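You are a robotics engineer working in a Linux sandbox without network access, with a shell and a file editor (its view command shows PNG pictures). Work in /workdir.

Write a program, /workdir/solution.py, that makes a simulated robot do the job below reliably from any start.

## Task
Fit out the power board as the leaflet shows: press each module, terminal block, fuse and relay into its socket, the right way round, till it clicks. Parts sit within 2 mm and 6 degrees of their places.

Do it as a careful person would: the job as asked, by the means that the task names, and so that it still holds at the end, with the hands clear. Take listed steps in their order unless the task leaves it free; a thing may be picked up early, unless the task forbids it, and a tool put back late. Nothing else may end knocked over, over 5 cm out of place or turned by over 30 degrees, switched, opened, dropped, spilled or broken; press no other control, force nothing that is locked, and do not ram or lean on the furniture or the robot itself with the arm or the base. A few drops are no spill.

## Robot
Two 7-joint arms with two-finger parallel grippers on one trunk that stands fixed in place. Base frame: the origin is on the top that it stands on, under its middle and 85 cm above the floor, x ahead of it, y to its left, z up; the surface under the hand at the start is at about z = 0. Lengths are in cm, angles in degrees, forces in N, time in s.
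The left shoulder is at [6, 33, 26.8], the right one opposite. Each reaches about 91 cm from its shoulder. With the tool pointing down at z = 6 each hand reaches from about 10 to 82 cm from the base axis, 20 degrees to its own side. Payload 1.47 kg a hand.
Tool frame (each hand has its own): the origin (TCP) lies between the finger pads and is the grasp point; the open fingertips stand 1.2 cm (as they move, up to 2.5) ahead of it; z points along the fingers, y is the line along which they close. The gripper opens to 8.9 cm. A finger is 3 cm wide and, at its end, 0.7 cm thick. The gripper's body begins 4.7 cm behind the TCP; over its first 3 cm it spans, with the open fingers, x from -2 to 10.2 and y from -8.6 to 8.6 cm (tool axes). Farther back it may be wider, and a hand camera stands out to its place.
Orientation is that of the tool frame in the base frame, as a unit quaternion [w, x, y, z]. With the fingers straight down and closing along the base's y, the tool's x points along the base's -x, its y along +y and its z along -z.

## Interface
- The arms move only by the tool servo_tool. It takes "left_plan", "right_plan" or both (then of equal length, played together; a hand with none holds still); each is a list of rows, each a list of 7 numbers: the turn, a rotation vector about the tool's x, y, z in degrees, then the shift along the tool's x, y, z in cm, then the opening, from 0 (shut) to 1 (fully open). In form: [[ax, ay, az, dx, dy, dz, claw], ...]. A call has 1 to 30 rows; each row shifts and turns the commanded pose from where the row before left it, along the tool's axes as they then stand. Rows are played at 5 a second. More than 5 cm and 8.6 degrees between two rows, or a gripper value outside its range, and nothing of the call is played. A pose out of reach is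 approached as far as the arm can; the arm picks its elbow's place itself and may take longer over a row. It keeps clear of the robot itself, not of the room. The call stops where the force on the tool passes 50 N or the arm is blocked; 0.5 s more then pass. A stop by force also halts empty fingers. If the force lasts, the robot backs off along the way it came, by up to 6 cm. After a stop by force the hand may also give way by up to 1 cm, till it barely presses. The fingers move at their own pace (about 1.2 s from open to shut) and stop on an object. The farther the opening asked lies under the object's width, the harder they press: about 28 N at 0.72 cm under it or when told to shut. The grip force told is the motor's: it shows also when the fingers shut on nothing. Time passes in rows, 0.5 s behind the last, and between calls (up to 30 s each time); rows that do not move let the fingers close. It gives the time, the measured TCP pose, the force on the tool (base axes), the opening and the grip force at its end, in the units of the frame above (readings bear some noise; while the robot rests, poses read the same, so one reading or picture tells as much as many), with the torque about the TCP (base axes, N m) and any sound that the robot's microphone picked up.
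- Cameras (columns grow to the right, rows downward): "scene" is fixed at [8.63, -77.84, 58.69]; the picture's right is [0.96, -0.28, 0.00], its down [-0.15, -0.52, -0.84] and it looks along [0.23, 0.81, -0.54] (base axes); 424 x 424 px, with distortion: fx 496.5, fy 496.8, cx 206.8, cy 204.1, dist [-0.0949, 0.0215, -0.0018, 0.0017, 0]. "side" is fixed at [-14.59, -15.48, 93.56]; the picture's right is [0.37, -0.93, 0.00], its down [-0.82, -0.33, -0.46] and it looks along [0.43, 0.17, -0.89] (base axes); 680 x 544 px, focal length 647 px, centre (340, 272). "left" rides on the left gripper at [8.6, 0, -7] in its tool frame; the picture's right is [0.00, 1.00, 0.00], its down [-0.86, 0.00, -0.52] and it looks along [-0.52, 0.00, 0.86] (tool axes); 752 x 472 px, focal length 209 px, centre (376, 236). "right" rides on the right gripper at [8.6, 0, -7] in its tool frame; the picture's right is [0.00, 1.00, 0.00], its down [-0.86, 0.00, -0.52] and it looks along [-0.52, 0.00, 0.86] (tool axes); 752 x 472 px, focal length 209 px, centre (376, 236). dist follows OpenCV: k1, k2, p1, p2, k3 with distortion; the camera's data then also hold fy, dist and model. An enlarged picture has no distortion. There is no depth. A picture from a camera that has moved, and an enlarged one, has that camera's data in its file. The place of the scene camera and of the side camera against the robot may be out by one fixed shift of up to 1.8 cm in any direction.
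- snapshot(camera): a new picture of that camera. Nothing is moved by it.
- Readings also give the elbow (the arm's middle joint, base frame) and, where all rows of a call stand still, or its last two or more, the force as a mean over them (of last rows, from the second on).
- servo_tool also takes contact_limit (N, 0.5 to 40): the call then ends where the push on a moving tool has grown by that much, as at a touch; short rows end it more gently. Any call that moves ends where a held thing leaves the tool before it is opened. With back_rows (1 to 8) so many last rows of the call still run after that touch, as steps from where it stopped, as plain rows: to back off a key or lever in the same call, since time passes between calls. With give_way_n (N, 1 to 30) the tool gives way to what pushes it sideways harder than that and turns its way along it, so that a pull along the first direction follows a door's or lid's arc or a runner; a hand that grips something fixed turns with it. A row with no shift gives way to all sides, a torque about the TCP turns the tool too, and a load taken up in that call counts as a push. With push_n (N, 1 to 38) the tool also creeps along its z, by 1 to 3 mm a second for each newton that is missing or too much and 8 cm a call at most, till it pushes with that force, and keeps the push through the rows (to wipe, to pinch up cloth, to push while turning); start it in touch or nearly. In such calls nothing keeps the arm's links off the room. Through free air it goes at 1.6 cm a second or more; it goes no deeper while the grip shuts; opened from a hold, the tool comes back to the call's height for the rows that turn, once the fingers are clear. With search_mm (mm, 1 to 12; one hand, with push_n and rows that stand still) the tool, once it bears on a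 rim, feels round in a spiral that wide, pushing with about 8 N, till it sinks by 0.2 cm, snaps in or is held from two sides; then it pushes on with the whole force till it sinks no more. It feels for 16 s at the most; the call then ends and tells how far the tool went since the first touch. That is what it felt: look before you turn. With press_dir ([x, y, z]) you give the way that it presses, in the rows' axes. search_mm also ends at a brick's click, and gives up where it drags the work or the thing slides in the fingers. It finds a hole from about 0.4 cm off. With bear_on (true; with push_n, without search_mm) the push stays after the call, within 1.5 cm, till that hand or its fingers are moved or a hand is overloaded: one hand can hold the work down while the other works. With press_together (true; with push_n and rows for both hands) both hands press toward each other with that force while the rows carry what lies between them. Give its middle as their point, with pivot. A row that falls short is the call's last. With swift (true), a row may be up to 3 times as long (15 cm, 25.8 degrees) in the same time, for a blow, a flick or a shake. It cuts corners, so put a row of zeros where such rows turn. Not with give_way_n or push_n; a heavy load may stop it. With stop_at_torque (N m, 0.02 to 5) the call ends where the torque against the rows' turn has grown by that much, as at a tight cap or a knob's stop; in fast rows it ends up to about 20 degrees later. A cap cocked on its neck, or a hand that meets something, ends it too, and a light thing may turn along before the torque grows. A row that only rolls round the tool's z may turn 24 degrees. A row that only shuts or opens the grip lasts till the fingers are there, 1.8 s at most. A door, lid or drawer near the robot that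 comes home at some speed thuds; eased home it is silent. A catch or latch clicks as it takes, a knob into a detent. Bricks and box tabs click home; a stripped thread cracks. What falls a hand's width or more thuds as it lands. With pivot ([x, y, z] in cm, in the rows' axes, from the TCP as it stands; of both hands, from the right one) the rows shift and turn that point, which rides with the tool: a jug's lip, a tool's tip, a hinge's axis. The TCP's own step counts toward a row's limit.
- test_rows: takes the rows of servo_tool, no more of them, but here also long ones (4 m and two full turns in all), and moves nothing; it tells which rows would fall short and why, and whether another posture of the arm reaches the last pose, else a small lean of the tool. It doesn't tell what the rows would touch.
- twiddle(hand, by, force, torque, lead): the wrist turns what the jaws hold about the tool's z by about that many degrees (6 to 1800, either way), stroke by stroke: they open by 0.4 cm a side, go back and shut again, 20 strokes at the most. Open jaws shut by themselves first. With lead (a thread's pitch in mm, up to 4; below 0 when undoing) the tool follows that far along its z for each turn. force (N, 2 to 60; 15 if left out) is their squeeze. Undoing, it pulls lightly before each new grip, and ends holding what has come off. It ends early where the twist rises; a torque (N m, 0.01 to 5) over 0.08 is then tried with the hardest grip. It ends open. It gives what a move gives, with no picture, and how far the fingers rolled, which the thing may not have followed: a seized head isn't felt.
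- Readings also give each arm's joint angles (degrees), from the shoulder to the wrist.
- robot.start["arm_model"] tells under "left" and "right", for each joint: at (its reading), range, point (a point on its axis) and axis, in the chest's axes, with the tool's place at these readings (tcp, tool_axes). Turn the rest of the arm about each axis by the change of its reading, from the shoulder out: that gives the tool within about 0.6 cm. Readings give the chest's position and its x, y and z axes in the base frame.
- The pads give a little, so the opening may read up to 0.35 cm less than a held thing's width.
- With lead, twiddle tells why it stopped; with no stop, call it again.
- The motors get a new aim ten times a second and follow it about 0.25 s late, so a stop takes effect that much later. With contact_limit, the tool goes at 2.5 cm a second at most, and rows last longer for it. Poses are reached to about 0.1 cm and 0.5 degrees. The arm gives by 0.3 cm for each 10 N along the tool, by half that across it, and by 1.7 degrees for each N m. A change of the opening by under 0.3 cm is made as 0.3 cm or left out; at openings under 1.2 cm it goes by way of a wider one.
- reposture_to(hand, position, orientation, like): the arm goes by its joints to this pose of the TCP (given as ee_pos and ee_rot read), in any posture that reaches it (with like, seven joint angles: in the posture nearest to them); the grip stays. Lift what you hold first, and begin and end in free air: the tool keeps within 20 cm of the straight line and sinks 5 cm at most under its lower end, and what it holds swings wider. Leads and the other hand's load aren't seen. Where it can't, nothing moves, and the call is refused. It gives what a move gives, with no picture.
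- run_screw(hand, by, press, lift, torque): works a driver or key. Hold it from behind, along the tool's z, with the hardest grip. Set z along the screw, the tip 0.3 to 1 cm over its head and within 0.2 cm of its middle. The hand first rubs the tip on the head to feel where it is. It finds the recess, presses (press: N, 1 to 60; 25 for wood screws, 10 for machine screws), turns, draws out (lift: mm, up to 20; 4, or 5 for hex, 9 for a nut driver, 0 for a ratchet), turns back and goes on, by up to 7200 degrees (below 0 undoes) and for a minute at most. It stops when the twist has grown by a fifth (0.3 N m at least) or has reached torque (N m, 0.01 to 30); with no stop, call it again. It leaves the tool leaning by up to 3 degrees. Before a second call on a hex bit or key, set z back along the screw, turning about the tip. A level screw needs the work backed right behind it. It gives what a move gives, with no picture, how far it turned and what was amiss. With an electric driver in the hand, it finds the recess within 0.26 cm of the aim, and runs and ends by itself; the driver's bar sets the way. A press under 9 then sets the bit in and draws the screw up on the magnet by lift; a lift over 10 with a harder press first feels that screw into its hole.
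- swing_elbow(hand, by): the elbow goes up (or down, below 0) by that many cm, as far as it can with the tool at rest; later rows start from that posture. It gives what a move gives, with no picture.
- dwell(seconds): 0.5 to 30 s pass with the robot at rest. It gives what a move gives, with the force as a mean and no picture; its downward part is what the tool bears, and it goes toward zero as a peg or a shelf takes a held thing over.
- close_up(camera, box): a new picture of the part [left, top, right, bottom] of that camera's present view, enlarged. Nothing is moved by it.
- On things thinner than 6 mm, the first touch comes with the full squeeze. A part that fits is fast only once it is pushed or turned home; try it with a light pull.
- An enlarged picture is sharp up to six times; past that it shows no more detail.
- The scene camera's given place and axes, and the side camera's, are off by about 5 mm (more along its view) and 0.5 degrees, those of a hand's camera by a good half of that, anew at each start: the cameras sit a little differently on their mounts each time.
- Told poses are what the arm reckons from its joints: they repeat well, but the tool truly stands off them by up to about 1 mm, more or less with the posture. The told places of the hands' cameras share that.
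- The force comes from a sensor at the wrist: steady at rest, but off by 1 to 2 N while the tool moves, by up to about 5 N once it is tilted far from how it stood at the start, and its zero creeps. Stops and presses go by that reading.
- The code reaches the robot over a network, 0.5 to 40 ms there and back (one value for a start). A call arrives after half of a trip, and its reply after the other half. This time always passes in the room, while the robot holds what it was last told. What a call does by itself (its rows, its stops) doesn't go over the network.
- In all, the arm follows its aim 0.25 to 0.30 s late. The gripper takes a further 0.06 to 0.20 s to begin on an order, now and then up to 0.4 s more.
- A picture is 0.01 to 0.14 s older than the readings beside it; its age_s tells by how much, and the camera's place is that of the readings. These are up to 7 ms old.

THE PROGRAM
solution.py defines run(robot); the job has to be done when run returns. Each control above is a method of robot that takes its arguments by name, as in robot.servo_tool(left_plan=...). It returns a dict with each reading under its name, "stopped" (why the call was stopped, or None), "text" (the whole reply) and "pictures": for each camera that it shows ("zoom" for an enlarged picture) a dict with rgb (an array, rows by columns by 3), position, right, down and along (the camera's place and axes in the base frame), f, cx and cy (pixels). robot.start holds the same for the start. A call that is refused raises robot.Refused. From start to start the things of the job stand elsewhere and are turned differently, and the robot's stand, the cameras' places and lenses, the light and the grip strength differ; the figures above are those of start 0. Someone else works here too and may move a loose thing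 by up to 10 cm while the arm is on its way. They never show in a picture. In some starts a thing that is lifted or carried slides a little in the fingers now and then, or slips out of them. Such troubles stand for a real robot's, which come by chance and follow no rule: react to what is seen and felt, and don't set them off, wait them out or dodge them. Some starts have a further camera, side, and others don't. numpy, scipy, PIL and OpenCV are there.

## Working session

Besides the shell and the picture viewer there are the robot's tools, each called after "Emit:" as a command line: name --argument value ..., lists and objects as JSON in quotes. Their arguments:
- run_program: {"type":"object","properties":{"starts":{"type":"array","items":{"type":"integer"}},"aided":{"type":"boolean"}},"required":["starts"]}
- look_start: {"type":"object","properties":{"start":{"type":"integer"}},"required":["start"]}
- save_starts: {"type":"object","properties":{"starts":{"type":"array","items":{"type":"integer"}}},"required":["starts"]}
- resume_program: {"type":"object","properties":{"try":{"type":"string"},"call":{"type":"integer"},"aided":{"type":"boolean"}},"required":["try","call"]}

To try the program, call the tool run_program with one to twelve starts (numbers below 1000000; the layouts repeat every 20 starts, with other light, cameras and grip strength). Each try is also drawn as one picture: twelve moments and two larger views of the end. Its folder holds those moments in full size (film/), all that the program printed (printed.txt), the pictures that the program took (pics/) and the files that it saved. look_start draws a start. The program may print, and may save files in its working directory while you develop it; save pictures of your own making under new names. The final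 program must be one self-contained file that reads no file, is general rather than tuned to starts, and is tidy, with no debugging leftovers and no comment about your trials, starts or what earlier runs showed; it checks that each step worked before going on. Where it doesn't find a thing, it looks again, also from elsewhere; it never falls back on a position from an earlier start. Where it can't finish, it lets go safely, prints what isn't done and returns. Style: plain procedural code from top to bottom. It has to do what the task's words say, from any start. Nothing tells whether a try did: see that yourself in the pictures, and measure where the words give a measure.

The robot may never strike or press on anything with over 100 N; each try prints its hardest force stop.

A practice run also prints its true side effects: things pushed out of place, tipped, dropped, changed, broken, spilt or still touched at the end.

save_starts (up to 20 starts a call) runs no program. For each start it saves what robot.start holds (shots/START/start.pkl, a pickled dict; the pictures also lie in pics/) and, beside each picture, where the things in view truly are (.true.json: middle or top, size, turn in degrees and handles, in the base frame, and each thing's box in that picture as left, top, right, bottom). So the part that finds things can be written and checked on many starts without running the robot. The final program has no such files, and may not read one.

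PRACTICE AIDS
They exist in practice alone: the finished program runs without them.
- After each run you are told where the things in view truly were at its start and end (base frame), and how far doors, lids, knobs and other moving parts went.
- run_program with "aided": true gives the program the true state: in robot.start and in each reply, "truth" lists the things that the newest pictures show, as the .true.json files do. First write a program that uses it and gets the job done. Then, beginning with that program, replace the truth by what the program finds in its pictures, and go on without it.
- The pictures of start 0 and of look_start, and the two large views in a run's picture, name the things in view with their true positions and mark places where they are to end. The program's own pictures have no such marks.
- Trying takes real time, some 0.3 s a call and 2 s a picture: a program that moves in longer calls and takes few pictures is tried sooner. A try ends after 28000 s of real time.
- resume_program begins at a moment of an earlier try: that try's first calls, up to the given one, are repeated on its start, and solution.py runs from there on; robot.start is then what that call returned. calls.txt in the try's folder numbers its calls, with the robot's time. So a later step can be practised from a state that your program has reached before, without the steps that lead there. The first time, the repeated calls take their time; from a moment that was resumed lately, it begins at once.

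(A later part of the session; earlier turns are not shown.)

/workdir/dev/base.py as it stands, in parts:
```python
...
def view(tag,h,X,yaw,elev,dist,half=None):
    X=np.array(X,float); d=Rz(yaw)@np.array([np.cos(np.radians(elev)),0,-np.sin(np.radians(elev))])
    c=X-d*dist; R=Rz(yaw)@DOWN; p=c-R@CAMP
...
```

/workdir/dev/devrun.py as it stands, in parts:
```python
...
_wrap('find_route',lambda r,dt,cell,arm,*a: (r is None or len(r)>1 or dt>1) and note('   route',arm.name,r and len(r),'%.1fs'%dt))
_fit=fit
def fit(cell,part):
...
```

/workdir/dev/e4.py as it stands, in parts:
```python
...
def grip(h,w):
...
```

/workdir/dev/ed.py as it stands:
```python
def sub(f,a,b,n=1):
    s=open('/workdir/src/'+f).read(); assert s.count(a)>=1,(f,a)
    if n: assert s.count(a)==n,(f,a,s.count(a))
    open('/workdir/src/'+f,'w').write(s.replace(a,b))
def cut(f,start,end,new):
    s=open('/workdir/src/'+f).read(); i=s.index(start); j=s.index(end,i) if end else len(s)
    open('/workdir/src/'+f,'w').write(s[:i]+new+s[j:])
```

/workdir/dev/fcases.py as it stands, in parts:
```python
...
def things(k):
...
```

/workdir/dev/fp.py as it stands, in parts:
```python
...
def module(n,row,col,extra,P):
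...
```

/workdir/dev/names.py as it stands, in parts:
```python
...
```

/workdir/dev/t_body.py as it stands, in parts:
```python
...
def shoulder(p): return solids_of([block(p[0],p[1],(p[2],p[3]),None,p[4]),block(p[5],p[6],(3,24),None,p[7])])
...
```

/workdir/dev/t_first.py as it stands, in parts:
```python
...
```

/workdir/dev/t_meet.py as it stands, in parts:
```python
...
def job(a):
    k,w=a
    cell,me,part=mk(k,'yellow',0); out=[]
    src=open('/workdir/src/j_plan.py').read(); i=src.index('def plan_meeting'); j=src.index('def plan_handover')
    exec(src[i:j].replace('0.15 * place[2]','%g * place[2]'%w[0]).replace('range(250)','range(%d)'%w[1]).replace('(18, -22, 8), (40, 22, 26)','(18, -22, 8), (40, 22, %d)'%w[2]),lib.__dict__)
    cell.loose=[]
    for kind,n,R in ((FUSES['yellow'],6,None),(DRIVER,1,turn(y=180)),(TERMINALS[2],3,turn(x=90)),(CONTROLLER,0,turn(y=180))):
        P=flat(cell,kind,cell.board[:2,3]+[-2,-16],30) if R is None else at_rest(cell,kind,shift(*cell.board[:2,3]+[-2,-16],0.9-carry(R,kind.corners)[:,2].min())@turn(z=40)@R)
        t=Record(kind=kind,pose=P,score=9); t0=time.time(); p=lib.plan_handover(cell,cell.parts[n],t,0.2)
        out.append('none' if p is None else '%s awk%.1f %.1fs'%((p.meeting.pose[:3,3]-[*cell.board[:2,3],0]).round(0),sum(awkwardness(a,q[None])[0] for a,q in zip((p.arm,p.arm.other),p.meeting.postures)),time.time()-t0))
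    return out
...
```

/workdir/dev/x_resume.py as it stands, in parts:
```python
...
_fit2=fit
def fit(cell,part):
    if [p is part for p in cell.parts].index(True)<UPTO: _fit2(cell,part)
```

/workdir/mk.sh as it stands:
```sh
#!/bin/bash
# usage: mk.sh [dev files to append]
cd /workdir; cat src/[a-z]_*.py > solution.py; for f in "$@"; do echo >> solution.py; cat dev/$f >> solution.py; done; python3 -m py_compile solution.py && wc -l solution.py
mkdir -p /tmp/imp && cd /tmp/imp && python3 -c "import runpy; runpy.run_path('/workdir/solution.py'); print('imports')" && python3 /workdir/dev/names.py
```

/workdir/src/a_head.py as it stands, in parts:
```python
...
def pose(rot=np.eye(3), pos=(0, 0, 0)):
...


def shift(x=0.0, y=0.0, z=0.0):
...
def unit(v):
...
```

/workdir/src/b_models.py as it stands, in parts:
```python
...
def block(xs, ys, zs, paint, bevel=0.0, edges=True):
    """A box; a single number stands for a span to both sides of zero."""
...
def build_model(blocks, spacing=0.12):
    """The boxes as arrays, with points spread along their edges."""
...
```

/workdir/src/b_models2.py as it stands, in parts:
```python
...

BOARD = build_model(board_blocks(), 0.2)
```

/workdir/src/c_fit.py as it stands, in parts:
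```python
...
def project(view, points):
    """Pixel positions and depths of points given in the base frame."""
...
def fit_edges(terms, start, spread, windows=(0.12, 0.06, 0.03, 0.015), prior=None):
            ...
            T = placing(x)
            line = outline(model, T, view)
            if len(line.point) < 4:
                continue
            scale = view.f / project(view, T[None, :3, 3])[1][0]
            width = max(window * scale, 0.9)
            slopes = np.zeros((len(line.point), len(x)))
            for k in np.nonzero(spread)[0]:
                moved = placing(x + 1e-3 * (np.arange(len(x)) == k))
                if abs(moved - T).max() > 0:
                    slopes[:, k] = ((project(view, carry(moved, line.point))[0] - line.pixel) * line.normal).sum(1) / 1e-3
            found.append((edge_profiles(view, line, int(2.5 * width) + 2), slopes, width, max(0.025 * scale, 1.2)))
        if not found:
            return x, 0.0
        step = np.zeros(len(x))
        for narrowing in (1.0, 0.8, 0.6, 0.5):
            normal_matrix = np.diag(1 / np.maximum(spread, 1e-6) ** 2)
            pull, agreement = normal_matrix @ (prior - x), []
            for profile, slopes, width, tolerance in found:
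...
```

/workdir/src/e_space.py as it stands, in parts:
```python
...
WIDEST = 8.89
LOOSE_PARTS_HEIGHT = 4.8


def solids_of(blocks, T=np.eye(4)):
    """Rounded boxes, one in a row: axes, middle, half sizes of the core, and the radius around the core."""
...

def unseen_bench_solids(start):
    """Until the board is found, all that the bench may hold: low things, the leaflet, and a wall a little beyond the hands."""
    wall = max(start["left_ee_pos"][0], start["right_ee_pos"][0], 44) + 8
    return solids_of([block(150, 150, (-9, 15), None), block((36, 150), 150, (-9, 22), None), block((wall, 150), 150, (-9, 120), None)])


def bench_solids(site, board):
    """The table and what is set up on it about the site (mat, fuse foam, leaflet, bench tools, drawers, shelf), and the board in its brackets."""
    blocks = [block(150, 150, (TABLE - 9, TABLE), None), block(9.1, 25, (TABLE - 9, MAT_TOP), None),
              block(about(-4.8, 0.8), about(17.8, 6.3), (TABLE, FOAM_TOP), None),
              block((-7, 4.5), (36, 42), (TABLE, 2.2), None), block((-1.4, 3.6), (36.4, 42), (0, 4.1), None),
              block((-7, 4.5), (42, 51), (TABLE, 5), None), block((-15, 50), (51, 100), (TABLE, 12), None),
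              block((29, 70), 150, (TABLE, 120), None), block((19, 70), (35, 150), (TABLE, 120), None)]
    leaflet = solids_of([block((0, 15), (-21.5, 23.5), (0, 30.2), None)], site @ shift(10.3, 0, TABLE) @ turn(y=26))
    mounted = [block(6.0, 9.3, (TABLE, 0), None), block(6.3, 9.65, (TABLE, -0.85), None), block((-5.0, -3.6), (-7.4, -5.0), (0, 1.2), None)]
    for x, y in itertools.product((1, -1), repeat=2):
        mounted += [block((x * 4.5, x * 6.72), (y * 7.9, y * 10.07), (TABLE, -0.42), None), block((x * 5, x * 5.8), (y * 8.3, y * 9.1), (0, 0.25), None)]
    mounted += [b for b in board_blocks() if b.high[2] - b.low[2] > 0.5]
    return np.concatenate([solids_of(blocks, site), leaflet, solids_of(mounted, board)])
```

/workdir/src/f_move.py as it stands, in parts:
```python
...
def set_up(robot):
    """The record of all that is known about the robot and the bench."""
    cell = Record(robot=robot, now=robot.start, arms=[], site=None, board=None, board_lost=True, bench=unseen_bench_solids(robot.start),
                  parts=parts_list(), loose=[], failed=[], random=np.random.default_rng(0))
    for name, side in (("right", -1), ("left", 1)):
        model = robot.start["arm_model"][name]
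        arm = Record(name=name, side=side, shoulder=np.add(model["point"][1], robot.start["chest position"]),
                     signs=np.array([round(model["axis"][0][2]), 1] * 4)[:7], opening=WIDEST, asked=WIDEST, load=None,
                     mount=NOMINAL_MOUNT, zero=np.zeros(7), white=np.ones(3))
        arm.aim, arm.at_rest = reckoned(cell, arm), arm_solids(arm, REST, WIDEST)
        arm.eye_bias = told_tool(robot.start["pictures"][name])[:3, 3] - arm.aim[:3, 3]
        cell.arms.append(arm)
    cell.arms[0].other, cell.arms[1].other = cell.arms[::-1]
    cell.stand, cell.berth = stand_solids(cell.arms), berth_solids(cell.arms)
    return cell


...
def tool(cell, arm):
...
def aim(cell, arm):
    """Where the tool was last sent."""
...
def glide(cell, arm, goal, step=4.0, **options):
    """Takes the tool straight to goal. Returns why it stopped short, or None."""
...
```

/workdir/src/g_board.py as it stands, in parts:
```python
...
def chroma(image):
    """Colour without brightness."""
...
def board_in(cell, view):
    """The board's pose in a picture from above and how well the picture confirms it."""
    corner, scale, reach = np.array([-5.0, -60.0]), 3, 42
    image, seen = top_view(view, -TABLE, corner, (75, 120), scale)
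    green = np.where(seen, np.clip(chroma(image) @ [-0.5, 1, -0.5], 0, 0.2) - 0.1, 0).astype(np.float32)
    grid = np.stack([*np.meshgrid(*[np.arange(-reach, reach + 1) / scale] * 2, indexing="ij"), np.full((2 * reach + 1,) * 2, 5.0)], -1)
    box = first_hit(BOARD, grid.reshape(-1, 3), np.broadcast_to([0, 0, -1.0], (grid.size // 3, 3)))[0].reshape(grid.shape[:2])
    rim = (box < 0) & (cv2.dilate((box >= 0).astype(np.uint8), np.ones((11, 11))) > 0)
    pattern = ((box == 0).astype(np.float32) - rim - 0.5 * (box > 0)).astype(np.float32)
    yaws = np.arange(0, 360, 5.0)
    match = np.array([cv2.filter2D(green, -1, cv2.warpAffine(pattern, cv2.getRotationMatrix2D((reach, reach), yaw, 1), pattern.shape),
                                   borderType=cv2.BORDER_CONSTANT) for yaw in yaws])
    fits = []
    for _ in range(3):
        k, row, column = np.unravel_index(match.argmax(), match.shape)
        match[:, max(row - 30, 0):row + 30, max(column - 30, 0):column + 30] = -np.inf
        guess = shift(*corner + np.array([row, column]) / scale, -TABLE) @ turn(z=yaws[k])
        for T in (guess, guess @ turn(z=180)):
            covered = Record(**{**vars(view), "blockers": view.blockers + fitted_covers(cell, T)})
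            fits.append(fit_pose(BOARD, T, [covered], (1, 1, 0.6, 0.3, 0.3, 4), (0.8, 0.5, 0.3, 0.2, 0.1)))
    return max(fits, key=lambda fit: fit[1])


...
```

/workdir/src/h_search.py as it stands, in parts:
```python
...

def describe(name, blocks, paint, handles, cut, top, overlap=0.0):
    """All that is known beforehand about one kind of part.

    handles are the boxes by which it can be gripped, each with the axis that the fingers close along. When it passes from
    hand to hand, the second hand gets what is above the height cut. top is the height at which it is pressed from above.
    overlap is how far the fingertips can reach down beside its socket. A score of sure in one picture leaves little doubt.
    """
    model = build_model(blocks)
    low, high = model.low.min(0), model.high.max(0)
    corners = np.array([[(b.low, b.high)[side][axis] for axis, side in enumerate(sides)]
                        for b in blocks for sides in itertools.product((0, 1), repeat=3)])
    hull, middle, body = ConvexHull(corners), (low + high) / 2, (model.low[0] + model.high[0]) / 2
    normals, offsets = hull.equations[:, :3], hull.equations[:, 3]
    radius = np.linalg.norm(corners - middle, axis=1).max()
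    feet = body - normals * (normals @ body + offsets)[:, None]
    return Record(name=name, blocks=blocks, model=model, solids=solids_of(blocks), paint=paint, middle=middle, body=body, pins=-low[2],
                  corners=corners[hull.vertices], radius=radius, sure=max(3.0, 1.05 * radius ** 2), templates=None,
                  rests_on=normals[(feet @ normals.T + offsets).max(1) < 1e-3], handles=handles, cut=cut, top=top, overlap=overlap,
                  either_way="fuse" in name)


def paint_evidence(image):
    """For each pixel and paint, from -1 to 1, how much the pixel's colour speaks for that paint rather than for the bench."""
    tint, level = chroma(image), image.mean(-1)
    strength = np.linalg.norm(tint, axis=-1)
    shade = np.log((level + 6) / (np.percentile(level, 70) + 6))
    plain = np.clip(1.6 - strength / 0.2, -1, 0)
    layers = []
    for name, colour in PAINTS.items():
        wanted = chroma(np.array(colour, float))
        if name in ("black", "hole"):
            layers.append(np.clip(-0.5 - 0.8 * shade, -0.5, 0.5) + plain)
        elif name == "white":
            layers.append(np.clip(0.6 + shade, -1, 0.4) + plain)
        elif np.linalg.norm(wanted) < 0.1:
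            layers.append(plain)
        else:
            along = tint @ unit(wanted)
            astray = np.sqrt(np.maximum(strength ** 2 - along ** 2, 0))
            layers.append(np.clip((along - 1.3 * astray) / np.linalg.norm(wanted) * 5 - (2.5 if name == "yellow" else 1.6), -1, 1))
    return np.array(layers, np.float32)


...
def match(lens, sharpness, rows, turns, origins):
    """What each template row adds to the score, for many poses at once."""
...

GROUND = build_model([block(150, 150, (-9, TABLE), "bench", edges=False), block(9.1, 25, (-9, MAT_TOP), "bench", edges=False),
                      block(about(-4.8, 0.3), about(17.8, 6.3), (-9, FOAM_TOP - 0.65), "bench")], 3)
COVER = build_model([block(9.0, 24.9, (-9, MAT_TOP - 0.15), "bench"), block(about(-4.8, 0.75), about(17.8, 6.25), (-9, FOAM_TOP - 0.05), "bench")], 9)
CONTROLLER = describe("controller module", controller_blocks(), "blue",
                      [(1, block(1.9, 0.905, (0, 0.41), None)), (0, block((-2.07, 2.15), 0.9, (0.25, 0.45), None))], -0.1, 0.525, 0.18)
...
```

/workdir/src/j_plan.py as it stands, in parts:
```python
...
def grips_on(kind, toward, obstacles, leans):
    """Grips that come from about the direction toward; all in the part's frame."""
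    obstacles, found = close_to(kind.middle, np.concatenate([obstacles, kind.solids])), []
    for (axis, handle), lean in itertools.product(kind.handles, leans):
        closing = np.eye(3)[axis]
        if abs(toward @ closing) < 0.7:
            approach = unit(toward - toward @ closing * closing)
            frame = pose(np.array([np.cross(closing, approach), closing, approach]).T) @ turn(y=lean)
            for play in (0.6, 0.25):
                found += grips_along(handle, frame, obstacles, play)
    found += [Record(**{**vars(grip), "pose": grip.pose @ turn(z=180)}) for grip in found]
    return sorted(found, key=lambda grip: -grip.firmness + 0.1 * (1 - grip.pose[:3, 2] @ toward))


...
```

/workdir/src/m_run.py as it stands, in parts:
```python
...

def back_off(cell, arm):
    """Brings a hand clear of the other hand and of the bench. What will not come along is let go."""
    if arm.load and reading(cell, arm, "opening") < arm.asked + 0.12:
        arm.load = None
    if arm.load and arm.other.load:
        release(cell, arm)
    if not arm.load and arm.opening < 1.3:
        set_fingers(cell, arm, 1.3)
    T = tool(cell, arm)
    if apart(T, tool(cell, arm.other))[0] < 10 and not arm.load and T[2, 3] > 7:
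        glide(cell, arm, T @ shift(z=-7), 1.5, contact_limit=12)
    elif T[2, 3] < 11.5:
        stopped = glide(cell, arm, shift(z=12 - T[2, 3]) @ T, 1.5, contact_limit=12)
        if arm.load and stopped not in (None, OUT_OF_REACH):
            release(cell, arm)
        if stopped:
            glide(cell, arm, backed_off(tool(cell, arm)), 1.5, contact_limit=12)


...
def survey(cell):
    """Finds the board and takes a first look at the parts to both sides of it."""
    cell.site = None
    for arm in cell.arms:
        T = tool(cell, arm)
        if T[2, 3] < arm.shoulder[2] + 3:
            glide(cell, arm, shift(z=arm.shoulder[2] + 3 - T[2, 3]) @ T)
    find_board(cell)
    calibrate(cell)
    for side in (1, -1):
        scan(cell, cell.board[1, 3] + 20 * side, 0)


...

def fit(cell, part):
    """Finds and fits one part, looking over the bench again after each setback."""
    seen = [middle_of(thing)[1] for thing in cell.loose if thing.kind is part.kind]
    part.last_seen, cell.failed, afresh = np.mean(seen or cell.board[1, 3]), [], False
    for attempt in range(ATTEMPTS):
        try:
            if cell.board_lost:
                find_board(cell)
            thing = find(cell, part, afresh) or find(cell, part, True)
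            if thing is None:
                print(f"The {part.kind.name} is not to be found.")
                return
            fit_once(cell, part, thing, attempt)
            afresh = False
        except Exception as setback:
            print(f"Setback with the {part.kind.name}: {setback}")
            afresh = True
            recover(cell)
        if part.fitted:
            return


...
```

```bash
cd /workdir && python3 - <<'E'
exec(open('/workdir/dev/ed.py').read())
cut('e_space.py','def unseen_bench_solids(start):','def bench_solids','''def unseen_bench_solids():
    """Until the board is found, all that the bench may hold: low things, the leaflet, and tall things beyond the hands."""
    return solids_of([block(150, 150, (-9, 15), None), block((36, 150), 150, (-9, 22), None),
                      block((DRAWN_BACK + 10, 150), 150, (-9, 120), None)])


''')
sub('e_space.py','LOOSE_PARTS_HEIGHT = 4.8\n','LOOSE_PARTS_HEIGHT = 4.8\nDRAWN_BACK = 32\n')
sub('f_move.py','unseen_bench_solids(robot.start)','unseen_bench_solids()')
sub('m_run.py','''    cell.site = None
    for arm in cell.arms:
        T = tool(cell, arm)
        if T[2, 3] < arm.shoulder[2] + 3:
            glide(cell, arm, shift(z=arm.shoulder[2] + 3 - T[2, 3]) @ T)
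''','''    cell.site = None
    for arm in cell.arms:
        x, _, z = tool(cell, arm)[:3, 3]
        for way in (shift(z=max(arm.shoulder[2] + 3 - z, 0)), shift(x=min(DRAWN_BACK - x, 0))):
            if way[:3, 3].any():
                glide(cell, arm, way @ aim(cell, arm), 2.5)
''')
E
cd dev && export OMP_NUM_THREADS=1 OPENBLAS_NUM_THREADS=1 && sed -i 's/min(34-/min(DRAWN_BACK-/' t_first.py && time python3 t_first.py
```

```text
0 (27.8, -3) [([32.0, 20.0, 32.0], (3.4), 2, (3.4)), ([32.0, -13.0, 33.0], (3.4), 1, (3.4))]
1 (27.8, -3) [([32.0, 19.0, 34.0], (3.4), 2, (3.4)), ([32.0, -13.0, 34.0], (3.4), 1, (3.4))]
2 (27.8, -13) [([32.0, 6.0, 32.0], (3.4), 3, (3.4)), ([32.0, -32.0, 30.0], (3.4), 1, (3.4))]
3 (22.8, -3) [([32.0, 17.0, 35.0], (3.4), 2, (1.5)), ([32.0, -16.0, 30.0], (3.4), 1, (3.4))]
4 (22.8, -3) [([32.0, 26.0, 30.0], (3.4), 2, (1.9)), ([32.0, -6.0, 30.0], (3.4), 1, (3.4))]
5 (27.8, 2) [([32.0, 48.0, 32.0], (3.4), 1, (3.4)), ([32.0, 1.0, 30.0], (3.4), 1, (3.4))]
6 (27.8, -3) [([32.0, 22.0, 31.0], (3.4), 2, (3.4)), ([32.0, -16.0, 30.0], (3.4), 1, (3.4))]
7 (27.8, -3) [([32.0, 28.0, 30.0], (3.4), 2, (3.4)), ([32.0, -15.0, 34.0], (3.4), 1, (3.4))]
8 (27.8, -3) [([32.0, 27.0, 30.0], (3.4), 2, (3.4)), ([32.0, -9.0, 30.0], (3.4), 1, (3.4))]
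9 (27.8, -3) [([32.0, 28.0, 30.0], (3.4), 2, (3.4)), ([32.0, -6.0, 30.0], (3.4), 1, (3.4))]
10 (27.8, -3) [([32.0, 20.0, 30.0], (3.4), 2, (3.4)), ([32.0, -13.0, 35.0], (3.4), 1, (3.4))]
11 (22.8, 2) [([32.0, 38.0, 35.0], (3.4), 1, (3.4)), ([32.0, 3.0, 30.0], (3.4), 1, (3.4))]
12 (27.8, 2) [([32.0, 35.0, 30.0], (3.4), 4, (3.4)), ([32.0, -8.0, 34.0], (3.4), 1, (3.4))]
13 (27.8, -13) [([32.0, 10.0, 32.0], (3.4), 2, (3.4)), ([32.0, -22.0, 30.0], (3.4), 1, (3.4))]
14 (27.8, -3) [([32.0, 30.0, 30.0], (3.4), 2, (3.4)), ([32.0, -10.0, 30.0], (3.4), 1, (3.4))]
15 (27.8, -3) [([32.0, 24.0, 31.0], (3.4), 2, (3.4)), ([32.0, -13.0, 31.0], (3.4), 1, (3.4))]
16 (27.8, -3) [([32.0, 23.0, 30.0], (3.4), 2, (3.4)), ([32.0, -12.0, 32.0], (3.4), 1, (3.4))]
17 (27.8, -13) [([32.0, 6.0, 30.0], (3.4), 3, (3.4)), ([32.0, -28.0, 33.0], (3.4), 1, (3.4))]
18 (22.8, -8) [([32.0, 21.0, 30.0], (3.4), 2, (1.3)), ([32.0, -17.0, 30.0], (3.4), 1, (3.4))]
19 (22.8, -8) [([32.0, 19.0, 32.0], (3.4), 2, (1.6)), ([32.0, -23.0, 33.0], (3.4), 1, (3.4))]
real	0m1.459s
user	0m1.346s
sys	0m0.096s
```

```bash
cd /workdir && cat > dev/lint.py <<'E'
import ast,symtable
src=open('/workdir/solution.py').read(); tree=ast.parse(src)
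line={}
for n in tree.body:
    if isinstance(n,(ast.FunctionDef,ast.ClassDef)): line[n.name]=n.lineno
    elif isinstance(n,ast.Assign):
        for t in n.targets:
            for m in ast.walk(t):
                if isinstance(m,ast.Name): line[m.id]=n.lineno
print('NO DOC:',[(n.name,n.end_lineno-n.lineno) for n in tree.body if isinstance(n,ast.FunctionDef) and not ast.get_docstring(n)])
top=symtable.symtable(src,'s','exec')
def walk(t,owner,at):
    for s in t.get_symbols():
        nm=s.get_name()
        if nm in line and s.is_global() and s.is_referenced() and line[nm]>at: print('late',owner,nm)
        if nm in line and s.is_local(): print('shadow',owner,nm)
    for c in t.get_children(): walk(c,owner,at)
for c in top.get_children():
    if c.get_name() in line: walk(c,c.get_name(),line[c.get_name()])
E
./mk.sh | grep -v "unused local"; python3 dev/lint.py
```

```text
2195 solution.py
imports
undefined: set() unused: {'terminal_blocks', 'fuse_blocks', 'edge_colour', 'inner'}
NO DOC: [('pose', 3), ('shift', 1), ('turn', 1), ('inverse', 1), ('carry', 1), ('turn_vector', 1), ('unit', 1), ('about', 1), ('board_blocks', 15), ('pin_rows', 5), ('controller_blocks', 3), ('driver_blocks', 3), ('terminal_blocks', 8), ('fuse_blocks', 6), ('relay_blocks', 4), ('rays', 2), ('sample', 2), ('fit_pose', 3), ('about_y', 2), ('about_z', 2), ('arctan', 1), ('tool_at', 2), ('placed', 2), ('as_solids', 1), ('moved', 1), ('finger_blocks', 6), ('palm_blocks', 7), ('hand_shape', 3), ('arm_balls', 4), ('reading', 1), ('tool', 1), ('note_loss', 2), ('move', 3), ('settle', 1), ('fixed_solids', 1), ('travel_balls', 1), ('effort', 2), ('parked', 1), ('fitted_covers', 1), ('rough_scores', 10), ('shown_rows', 2), ('on_board', 1), ('alike', 2), ('distinct', 5), ('middle_of', 1), ('bench_view',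 3), ('wanted', 1), ('close_to', 1), ('cost_of_fitting', 1), ('held', 1), ('grasp', 5), ('release', 2), ('open_and_leave', 2)]
shadow fit_edges moved
late solids_of placed
late set_up parts_list
late set_up reckoned
late set_up told_tool
late surroundings load_balls
shadow board_in match
late board_in fitted_covers
shadow board_in fit
shadow board_about fit
shadow paint_evidence wanted
late ground GROUND
late pose_in best_of
late pose_in distinct
late best_of distinct
shadow best_of fit
shadow grips_on approach
late grasp between_pads
shadow standing_in_socket fit
```

```bash
cd /workdir && cat > dev/tidy1.py <<'E'
import re,ast,glob
exec(open('/workdir/dev/ed.py').read())
def take(f,name):
    s=open('/workdir/src/'+f).read()
    m=re.search(r'^def '+name+r'\(.*?(?=^\S|\Z)',s,re.S|re.M)
    # the match has to skip the def line itself
    i=s.index('def '+name+'('); j=re.search(r'\n\n\n(?=\S)|\Z',s[i:]).end()+i
    body=s[i:j].rstrip('\n')+'\n\n\n'; open('/workdir/src/'+f,'w').write((s[:i]+s[j:]).rstrip('\n')+'\n'); return body
def before(f,name,text): sub(f,'def '+name+'(',text+'def '+name+'(')
def doc(name,text):
    for f in glob.glob('/workdir/src/*.py'):
        s=open(f).read(); m=re.search(r'^def '+name+r'\(.*\):\n',s,re.M)
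        if m: open(f,'w').write(s[:m.end()]+'    """'+text+'"""\n'+s[m.end():]); return
    raise KeyError(name)
before('e_space.py','solids_of',take('e_space.py','placed'))
s=take('f_move.py','set_up'); before('m_run.py','back_off',s)
before('f_move.py','surroundings',take('f_move.py','load_balls'))
before('g_board.py','board_in',take('g_board.py','fitted_covers'))
before('h_search.py','aligned',take('h_search.py','distinct'))
before('h_search.py','pose_in',take('h_search.py','best_of'))
before('k_handle.py','grasp',take('k_handle.py','between_pads'))
# the kit's description goes with the models
d=take('h_search.py','describe'); p=take('h_search.py','parts_list')
s=open('/workdir/src/h_search.py').read(); i=s.index('GROUND = build_model'); tail=s[i:]; open('/workdir/src/h_search.py','w').write(s[:i].rstrip('\n')+'\n')
k=tail.index('CONTROLLER = describe'); ground,kinds=tail[:k],tail[k:]
sub('b_models2.py','BOARD = build_model(board_blocks(), 0.2)\n',d+'BOARD = build_model(board_blocks(), 0.2)\n'+kinds.rstrip('\n')+'\n\n\n'+p.rstrip('\n')+'\n')
sub('e_space.py','DRAWN_BACK = 32\n','DRAWN_BACK = 32\n\n# What loose parts lie on, and what can hide them: table, mat and fuse foam, in the frame of the board\'s site.\n'+ground)
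sub('c_fit.py','''moved = placing(x + 1e-3 * (np.arange(len(x)) == k))
                if abs(moved - T).max() > 0:
                    slopes[:, k] = ((project(view, carry(moved, line.point))[0]''','''near = placing(x + 1e-3 * (np.arange(len(x)) == k))
                if abs(near - T).max() > 0:
                    slopes[:, k] = ((project(view, carry(near, line.point))[0]''')
sub('g_board.py','''    match = np.array([cv2.filter2D(green, -1, cv2.warpAffine(pattern, cv2.getRotationMatrix2D((reach, reach), yaw, 1), pattern.shape),
                                   borderType=cv2.BORDER_CONSTANT) for yaw in yaws])''','''    turned = [cv2.warpAffine(pattern, cv2.getRotationMatrix2D((reach, reach), yaw, 1), pattern.shape) for yaw in yaws]
    likeness = np.array([cv2.filter2D(green, -1, one, borderType=cv2.BORDER_CONSTANT) for one in turned])''')
sub('g_board.py','np.unravel_index(match.argmax(), match.shape)\n        match[','np.unravel_index(likeness.argmax(), likeness.shape)\n        likeness[')
sub('h_search.py','''wanted = chroma(np.array(colour, float))''','''ideal = chroma(np.array(colour, float))''')
sub('h_search.py','np.linalg.norm(wanted)','np.linalg.norm(ideal)',2); sub('h_search.py','unit(wanted)','unit(ideal)')
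sub('j_plan.py','''approach = unit(toward - toward @ closing * closing)
            frame = pose(np.array([np.cross(closing, approach), closing, approach]).T)''','''ahead = unit(toward - toward @ closing * closing)
            frame = pose(np.array([np.cross(closing, ahead), closing, ahead]).T)''')
sub('m_run.py','def fit(cell, part):','def fit_part(cell, part):'); sub('m_run.py','            fit(cell, part)','            fit_part(cell, part)')
for name,text in dict(
 carry='The points, given in the frame T, in the frame that T is given in.',
 about='The span from middle - half to middle + half.',
 board_blocks='The board with its sockets and the colour marks beside them.',
 pin_rows='The yellow and the black strip of pins under a module.',
 rays='Directions, in the base frame, in which the camera sees these pixels.',
 fit_pose='The pose near T that lays the model on the views, and the share of its edges that they confirm.',
 about_y='Rotation matrices about y, one for each angle.', about_z='Rotation matrices about z, one for each angle.',
 placed='Solids that are given in the frame T, in the frame that T is given in.',
 moved='Balls that are given in the frame T, in the frame that T is given in.',
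 finger_blocks="The two fingers in the tool's frame.", palm_blocks="The gripper's body and the fingers' links in the tool's frame.",
 hand_shape='The hand at an opening: as solids, as balls of several finenesses, and as a model that hides things.',
 arm_balls="Balls that cover an arm's links, for each posture.",
 tool='Where the tool truly stands.', note_loss='Forgets a load that the last reply says has left the hand.',
 move='A glide that has to get there.', fixed_solids='The bench and the parts that are already fitted.',
 travel_balls="The hand and its load as balls in the tool's frame.", effort='What it costs to come to each posture from the posture near.',
 fitted_covers='The fitted parts as things that can hide the board.',
 rough_scores='How well the views bear out each of many poses, by templates made beforehand for all lines of sight.',
 shown_rows='The template of a part at T, without what is hidden in this view.',
 alike='Whether two poses of a part come to the same.', distinct='The first few of the poses that are not alike.',
 bench_view='A picture in which the mat and the foam count as hiding what is behind them.',
 wanted='How many parts of a kind are still to be fitted.', close_to='The solids that matter to fingers at a point.',
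 cost_of_fitting='How awkward it is for an arm to put a part in with this grip.', held='The pose of what the hand holds.',
 grasp='Shuts the fingers on a part and checks by their opening that they have it squarely.',
 release='Opens the fingers just enough to let go.', open_and_leave='Lets go and draws the hand straight back.').items(): doc(name,text)
# every piece begins with its heading or a definition and ends with two blank lines
for f in sorted(glob.glob('/workdir/src/*.py')):
    s=open(f).read().strip('\n')+'\n'
    open(f,'w').write(s+('' if f.endswith('m_run.py') else '\n\n'))
E
python3 dev/tidy1.py && sed -i 's/_fit=fit$/_fit=fit_part/; s/^def fit(cell,part):/def fit_part(cell,part):/' dev/devrun.py && grep -n "fit(cell" dev/x_resume.py; ./mk.sh | grep -v "unused local"; python3 dev/lint.py
```

```text
16:def fit(cell,part):
2228 solution.py
NO DOC: [('pose', 3), ('shift', 1), ('turn', 1), ('inverse', 1), ('turn_vector', 1), ('unit', 1), ('controller_blocks', 3), ('driver_blocks', 3), ('terminal_blocks', 8), ('fuse_blocks', 6), ('relay_blocks', 4), ('sample', 2), ('arctan', 1), ('tool_at', 2), ('as_solids', 1), ('reading', 1), ('settle', 1), ('parked', 1), ('on_board', 1), ('middle_of', 1)]
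late describe solids_ofTraceback (most recent call last):
  File "<string>", line 1, in <module>
    import runpy; runpy.run_path('/workdir/solution.py'); print('imports')
                  ~~~~~~~~~~~~~~^^^^^^^^^^^^^^^^^^^^^^^^
  File "<frozen runpy>", line 294, in run_path
  File "<frozen runpy>", line 98, in _run_module_code
  File "<frozen runpy>", line 88, in _run_code
  File "/workdir/solution.py", line 202, in <module>
    CONTROLLER = describe("controller module", controller_blocks(), "blue",
                          [(1, block(1.9, 0.905, (0, 0.41), None)), (0, block((-2.07, 2.15), 0.9, (0.25, 0.45), None))], -0.1, 0.525, 0.18)
  File "/workdir/solution.py", line 195, in describe
    return Record(name=name, blocks=blocks, model=model, solids=solids_of(blocks), paint=paint, middle=middle, body=body, pins=-low[2],
                                                                ^^^^^^^^^
NameError: name 'solids_of' is not defined
```

```bash
cd /workdir && python3 - <<'E'
src=open('/workdir/dev/tidy1.py').read()
exec(src[:src.index("before('e_space.py','solids_of'")])
a=take('e_space.py','placed'); b=take('e_space.py','solids_of')
before('b_models.py','build_model',a+b)
for f in sorted(glob.glob('/workdir/src/*.py')):
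    s=open(f).read().strip('\n')+'\n'
    open(f,'w').write(s+('' if f.endswith('m_run.py') else '\n\n'))
E
sed -i 's/^def fit(cell,part):/def fit_part(cell,part):/' dev/x_resume.py; cat dev/x_resume.py; ./mk.sh | grep -v "unused local"; python3 dev/lint.py; cp solution.py /tmp/before_wrap.py
cat > dev/wrap.py <<'E'
"""one-time re-wrapping of long lines inside brackets"""
import glob,io,tokenize,ast
W=120
def wrap_file(f):
    left=[]
    while True:
        s=open(f).read(); L=s.split('\n'); toks=list(tokenize.generate_tokens(io.StringIO(s).readline))
        todo=[i for i,l in enumerate(L) if len(l)>W and l not in left]
        if not todo: return left
        i=todo[0]; stack=[]; cands=[]; prev=None; fdepth=0
        for t in toks:
            nm=tokenize.tok_name[t.type]
            if nm=='FSTRING_START': fdepth+=1
            if t.start[0]==i+1 and stack and prev is not None and prev.end[0]==i+1 and t.start[1]>prev.end[1] and (fdepth==0 or nm=='FSTRING_START') and prev.end[1]<=W:
                kind=None
                if t.string=='for': kind=0
                elif prev.string==',': kind=0.3
                elif t.string in('if','else','and','or'): kind=0.5
                elif t.string in('+','-') and prev.string not in(',','=','(','[','*','@','/'): kind=1.2
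                elif t.string in('&','|'): kind=1.0
                elif t.string in('@','*','/'): kind=2.2
                if kind is not None:
                    col=stack[-1]; rest=len(L[i])-t.start[1]
                    if col<t.start[1]-8: cands.append((len(stack)*1.5+kind+6*(col+rest>W)+max(0,30-rest)*0.03+max(0,60-t.start[1])*0.03-0.002*t.start[1],t.start[1],col))
            if nm=='FSTRING_END': fdepth-=1
            if fdepth==0 and t.type==tokenize.OP:
                if t.string in '([{': stack.append(t.end[1])
                elif t.string in ')]}': stack.pop()
            prev=t
            if t.start[0]>i+1: break
        if not cands or min(cands)[0]>7.4: left.append(L[i]); continue
        _,at,col=min(cands); L[i:i+1]=[L[i][:at].rstrip(),' '*col+L[i][at:]]; open(f,'w').write('\n'.join(L))
for f in sorted(glob.glob('/workdir/src/*.py')):
    for l in wrap_file(f): print(f[13:],len(l),l)
E
cp -r src bak/src_prewrap; python3 dev/wrap.py
```

```text
# dev only: resume in the middle of a job; sockets that already hold a part are taken from the truth
class Started:
    def __init__(s,real):
        s.real=real; s.Refused=real.Refused; first=pickle.load(open('/workdir/shots/0/start.pkl','rb'))
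        pics={c:real.snapshot(camera=c)['pictures'][c] for c in('left','right')}; r=real.dwell(seconds=1.0)
        s.start={**r,'pictures':pics,'arm_model':first['arm_model'],'chest position':first['chest position']}
    def __getattr__(s,n): return getattr(s.real,n)
_calibrate=calibrate
def calibrate(cell):
    for p in cell.parts[:DONE]: p.fitted=True
    _calibrate(cell)
_run2=run
def run(robot):
    _run2(Started(robot))
_fit2=fit
def fit_part(cell,part):
    if [p is part for p in cell.parts].index(True)<UPTO: _fit2(cell,part)
2228 solution.py
imports
undefined: set() unused: {'fuse_blocks', 'terminal_blocks', 'inner', 'edge_colour'}
NO DOC: [('pose', 3), ('shift', 1), ('turn', 1), ('inverse', 1), ('turn_vector', 1), ('unit', 1), ('controller_blocks', 3), ('driver_blocks', 3), ('terminal_blocks', 8), ('fuse_blocks', 6), ('relay_blocks', 4), ('sample', 2), ('arctan', 1), ('tool_at', 2), ('as_solids', 1), ('reading', 1), ('settle', 1), ('parked', 1), ('on_board', 1), ('middle_of', 1)]
b_models2.py 122     handles are the boxes by which it can be gripped, each with the axis that the fingers close along. When it passes from
b_models2.py 121     hand to hand, the second hand gets what is above the height cut. top is the height at which it is pressed from above.
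b_models2.py 123     overlap is how far the fingertips can reach down beside its socket. A score of sure in one picture leaves little doubt.
e_space.py 123     """Until the board is found, all that the bench may hold: low things, the leaflet, and tall things beyond the hands."""
e_space.py 146     """The table and what is set up on it about the site (mat, fuse foam, leaflet, bench tools, drawers, shelf), and the board in its brackets."""
f_move.py 126     """Pushes down step by step up to a force, giving way to the sides, till it clicks or the tool is at the height lowest."""
f_move.py 121     """Postures along the straight way of the joints, so close together that the robot has no cause to choose another."""
f_move.py 122     """One leg of a journey. What the robot will not do in one go is done in halves. Returns whether the arm got there."""
f_move.py 147     """Travels to the handiest of the poses that leave the hand this gap, in a posture no more awkward than worst. Returns whether it got there."""
f_move.py 125     """Tool poses from which the camera sees target past the fingers, looking toward bearing at a slant from the vertical."""
g_board.py 122 # ---------------------------------------------------------------- finding the board, and how each camera sits on its hand
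h_search.py 126     """For each pixel and paint, from -1 to 1, how much the pixel's colour speaks for that paint rather than for the bench."""
h_search.py 130     """Where something known would hide a part that lies at this height, a lack of evidence does not count in the rough search."""
h_search.py 142         shake = cell.random.normal(size=(len(best), 16, 6)) * (np.arange(16) > 0)[:, None] * cell.random.uniform(0.3, 1.3, (len(best), 16, 1))
h_search.py 122     """The likeliest pose of a part that lies within radius of target, how well it fits, and its lead over other poses."""
h_search.py 122     about them. It counts as having stayed, or as having moved in the likelier way, unless another pose is clearly better.
i_find.py 143         if place[0] > -4 and gaps(line, np.concatenate([cell.bench, cell.stand])).min() > 0 and not hidden(view, place[None] + [0, 0, 0.5])[0]:
j_plan.py 126     """How far parallel rays get before they meet one of the solids, which count as sharp boxes or, with no core, as balls."""
j_plan.py 140     local = (origins @ axes.transpose(1, 0, 2).reshape(3, -1)).reshape(len(origins), -1, 3) - np.einsum("nj,njk->nk", solids[:, 9:12], axes)
j_plan.py 130     """The best grips on a handle with the tool turned as frame, in the part's frame. Each goes as deep as the obstacles allow."""
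j_plan.py 126     """How far from a place on the bench there is room for the fingers all round; close by, the bench also has to be level."""
j_plan.py 130     """Straight ways along the bench that bring a part farther into the open without its running into anything, the best first."""
j_plan.py 124     """Poses for the shut fingertips on a part's top that stay clear of the solids along a way, as grips; the best first."""
k_handle.py 121 # ---------------------------------------------------------------- picking up, putting down and passing from hand to hand
k_handle.py 121     """Looks at the part, comes closer, looks again, and lines the open fingers up just short of it. Returns its pose."""
k_handle.py 122     """Where a picture shows a part that was held at T. A part that slides between the pads is likeliest to slide down."""
k_handle.py 122     """Brings the hand onto its line of approach to T. A place that it sets out for again and again gets less favoured."""
k_handle.py 130     """How a part that is tucked under the board's edge has to be drawn out before it can come up; no way at all for any other."""
k_handle.py 121     """Brings the part to the meeting place and the other hand to where it sees it, choosing another place if need be."""
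m_run.py 122     """Looks over the bench, fits the parts in order, comes back once more to any that are left, and tells how it went."""
```

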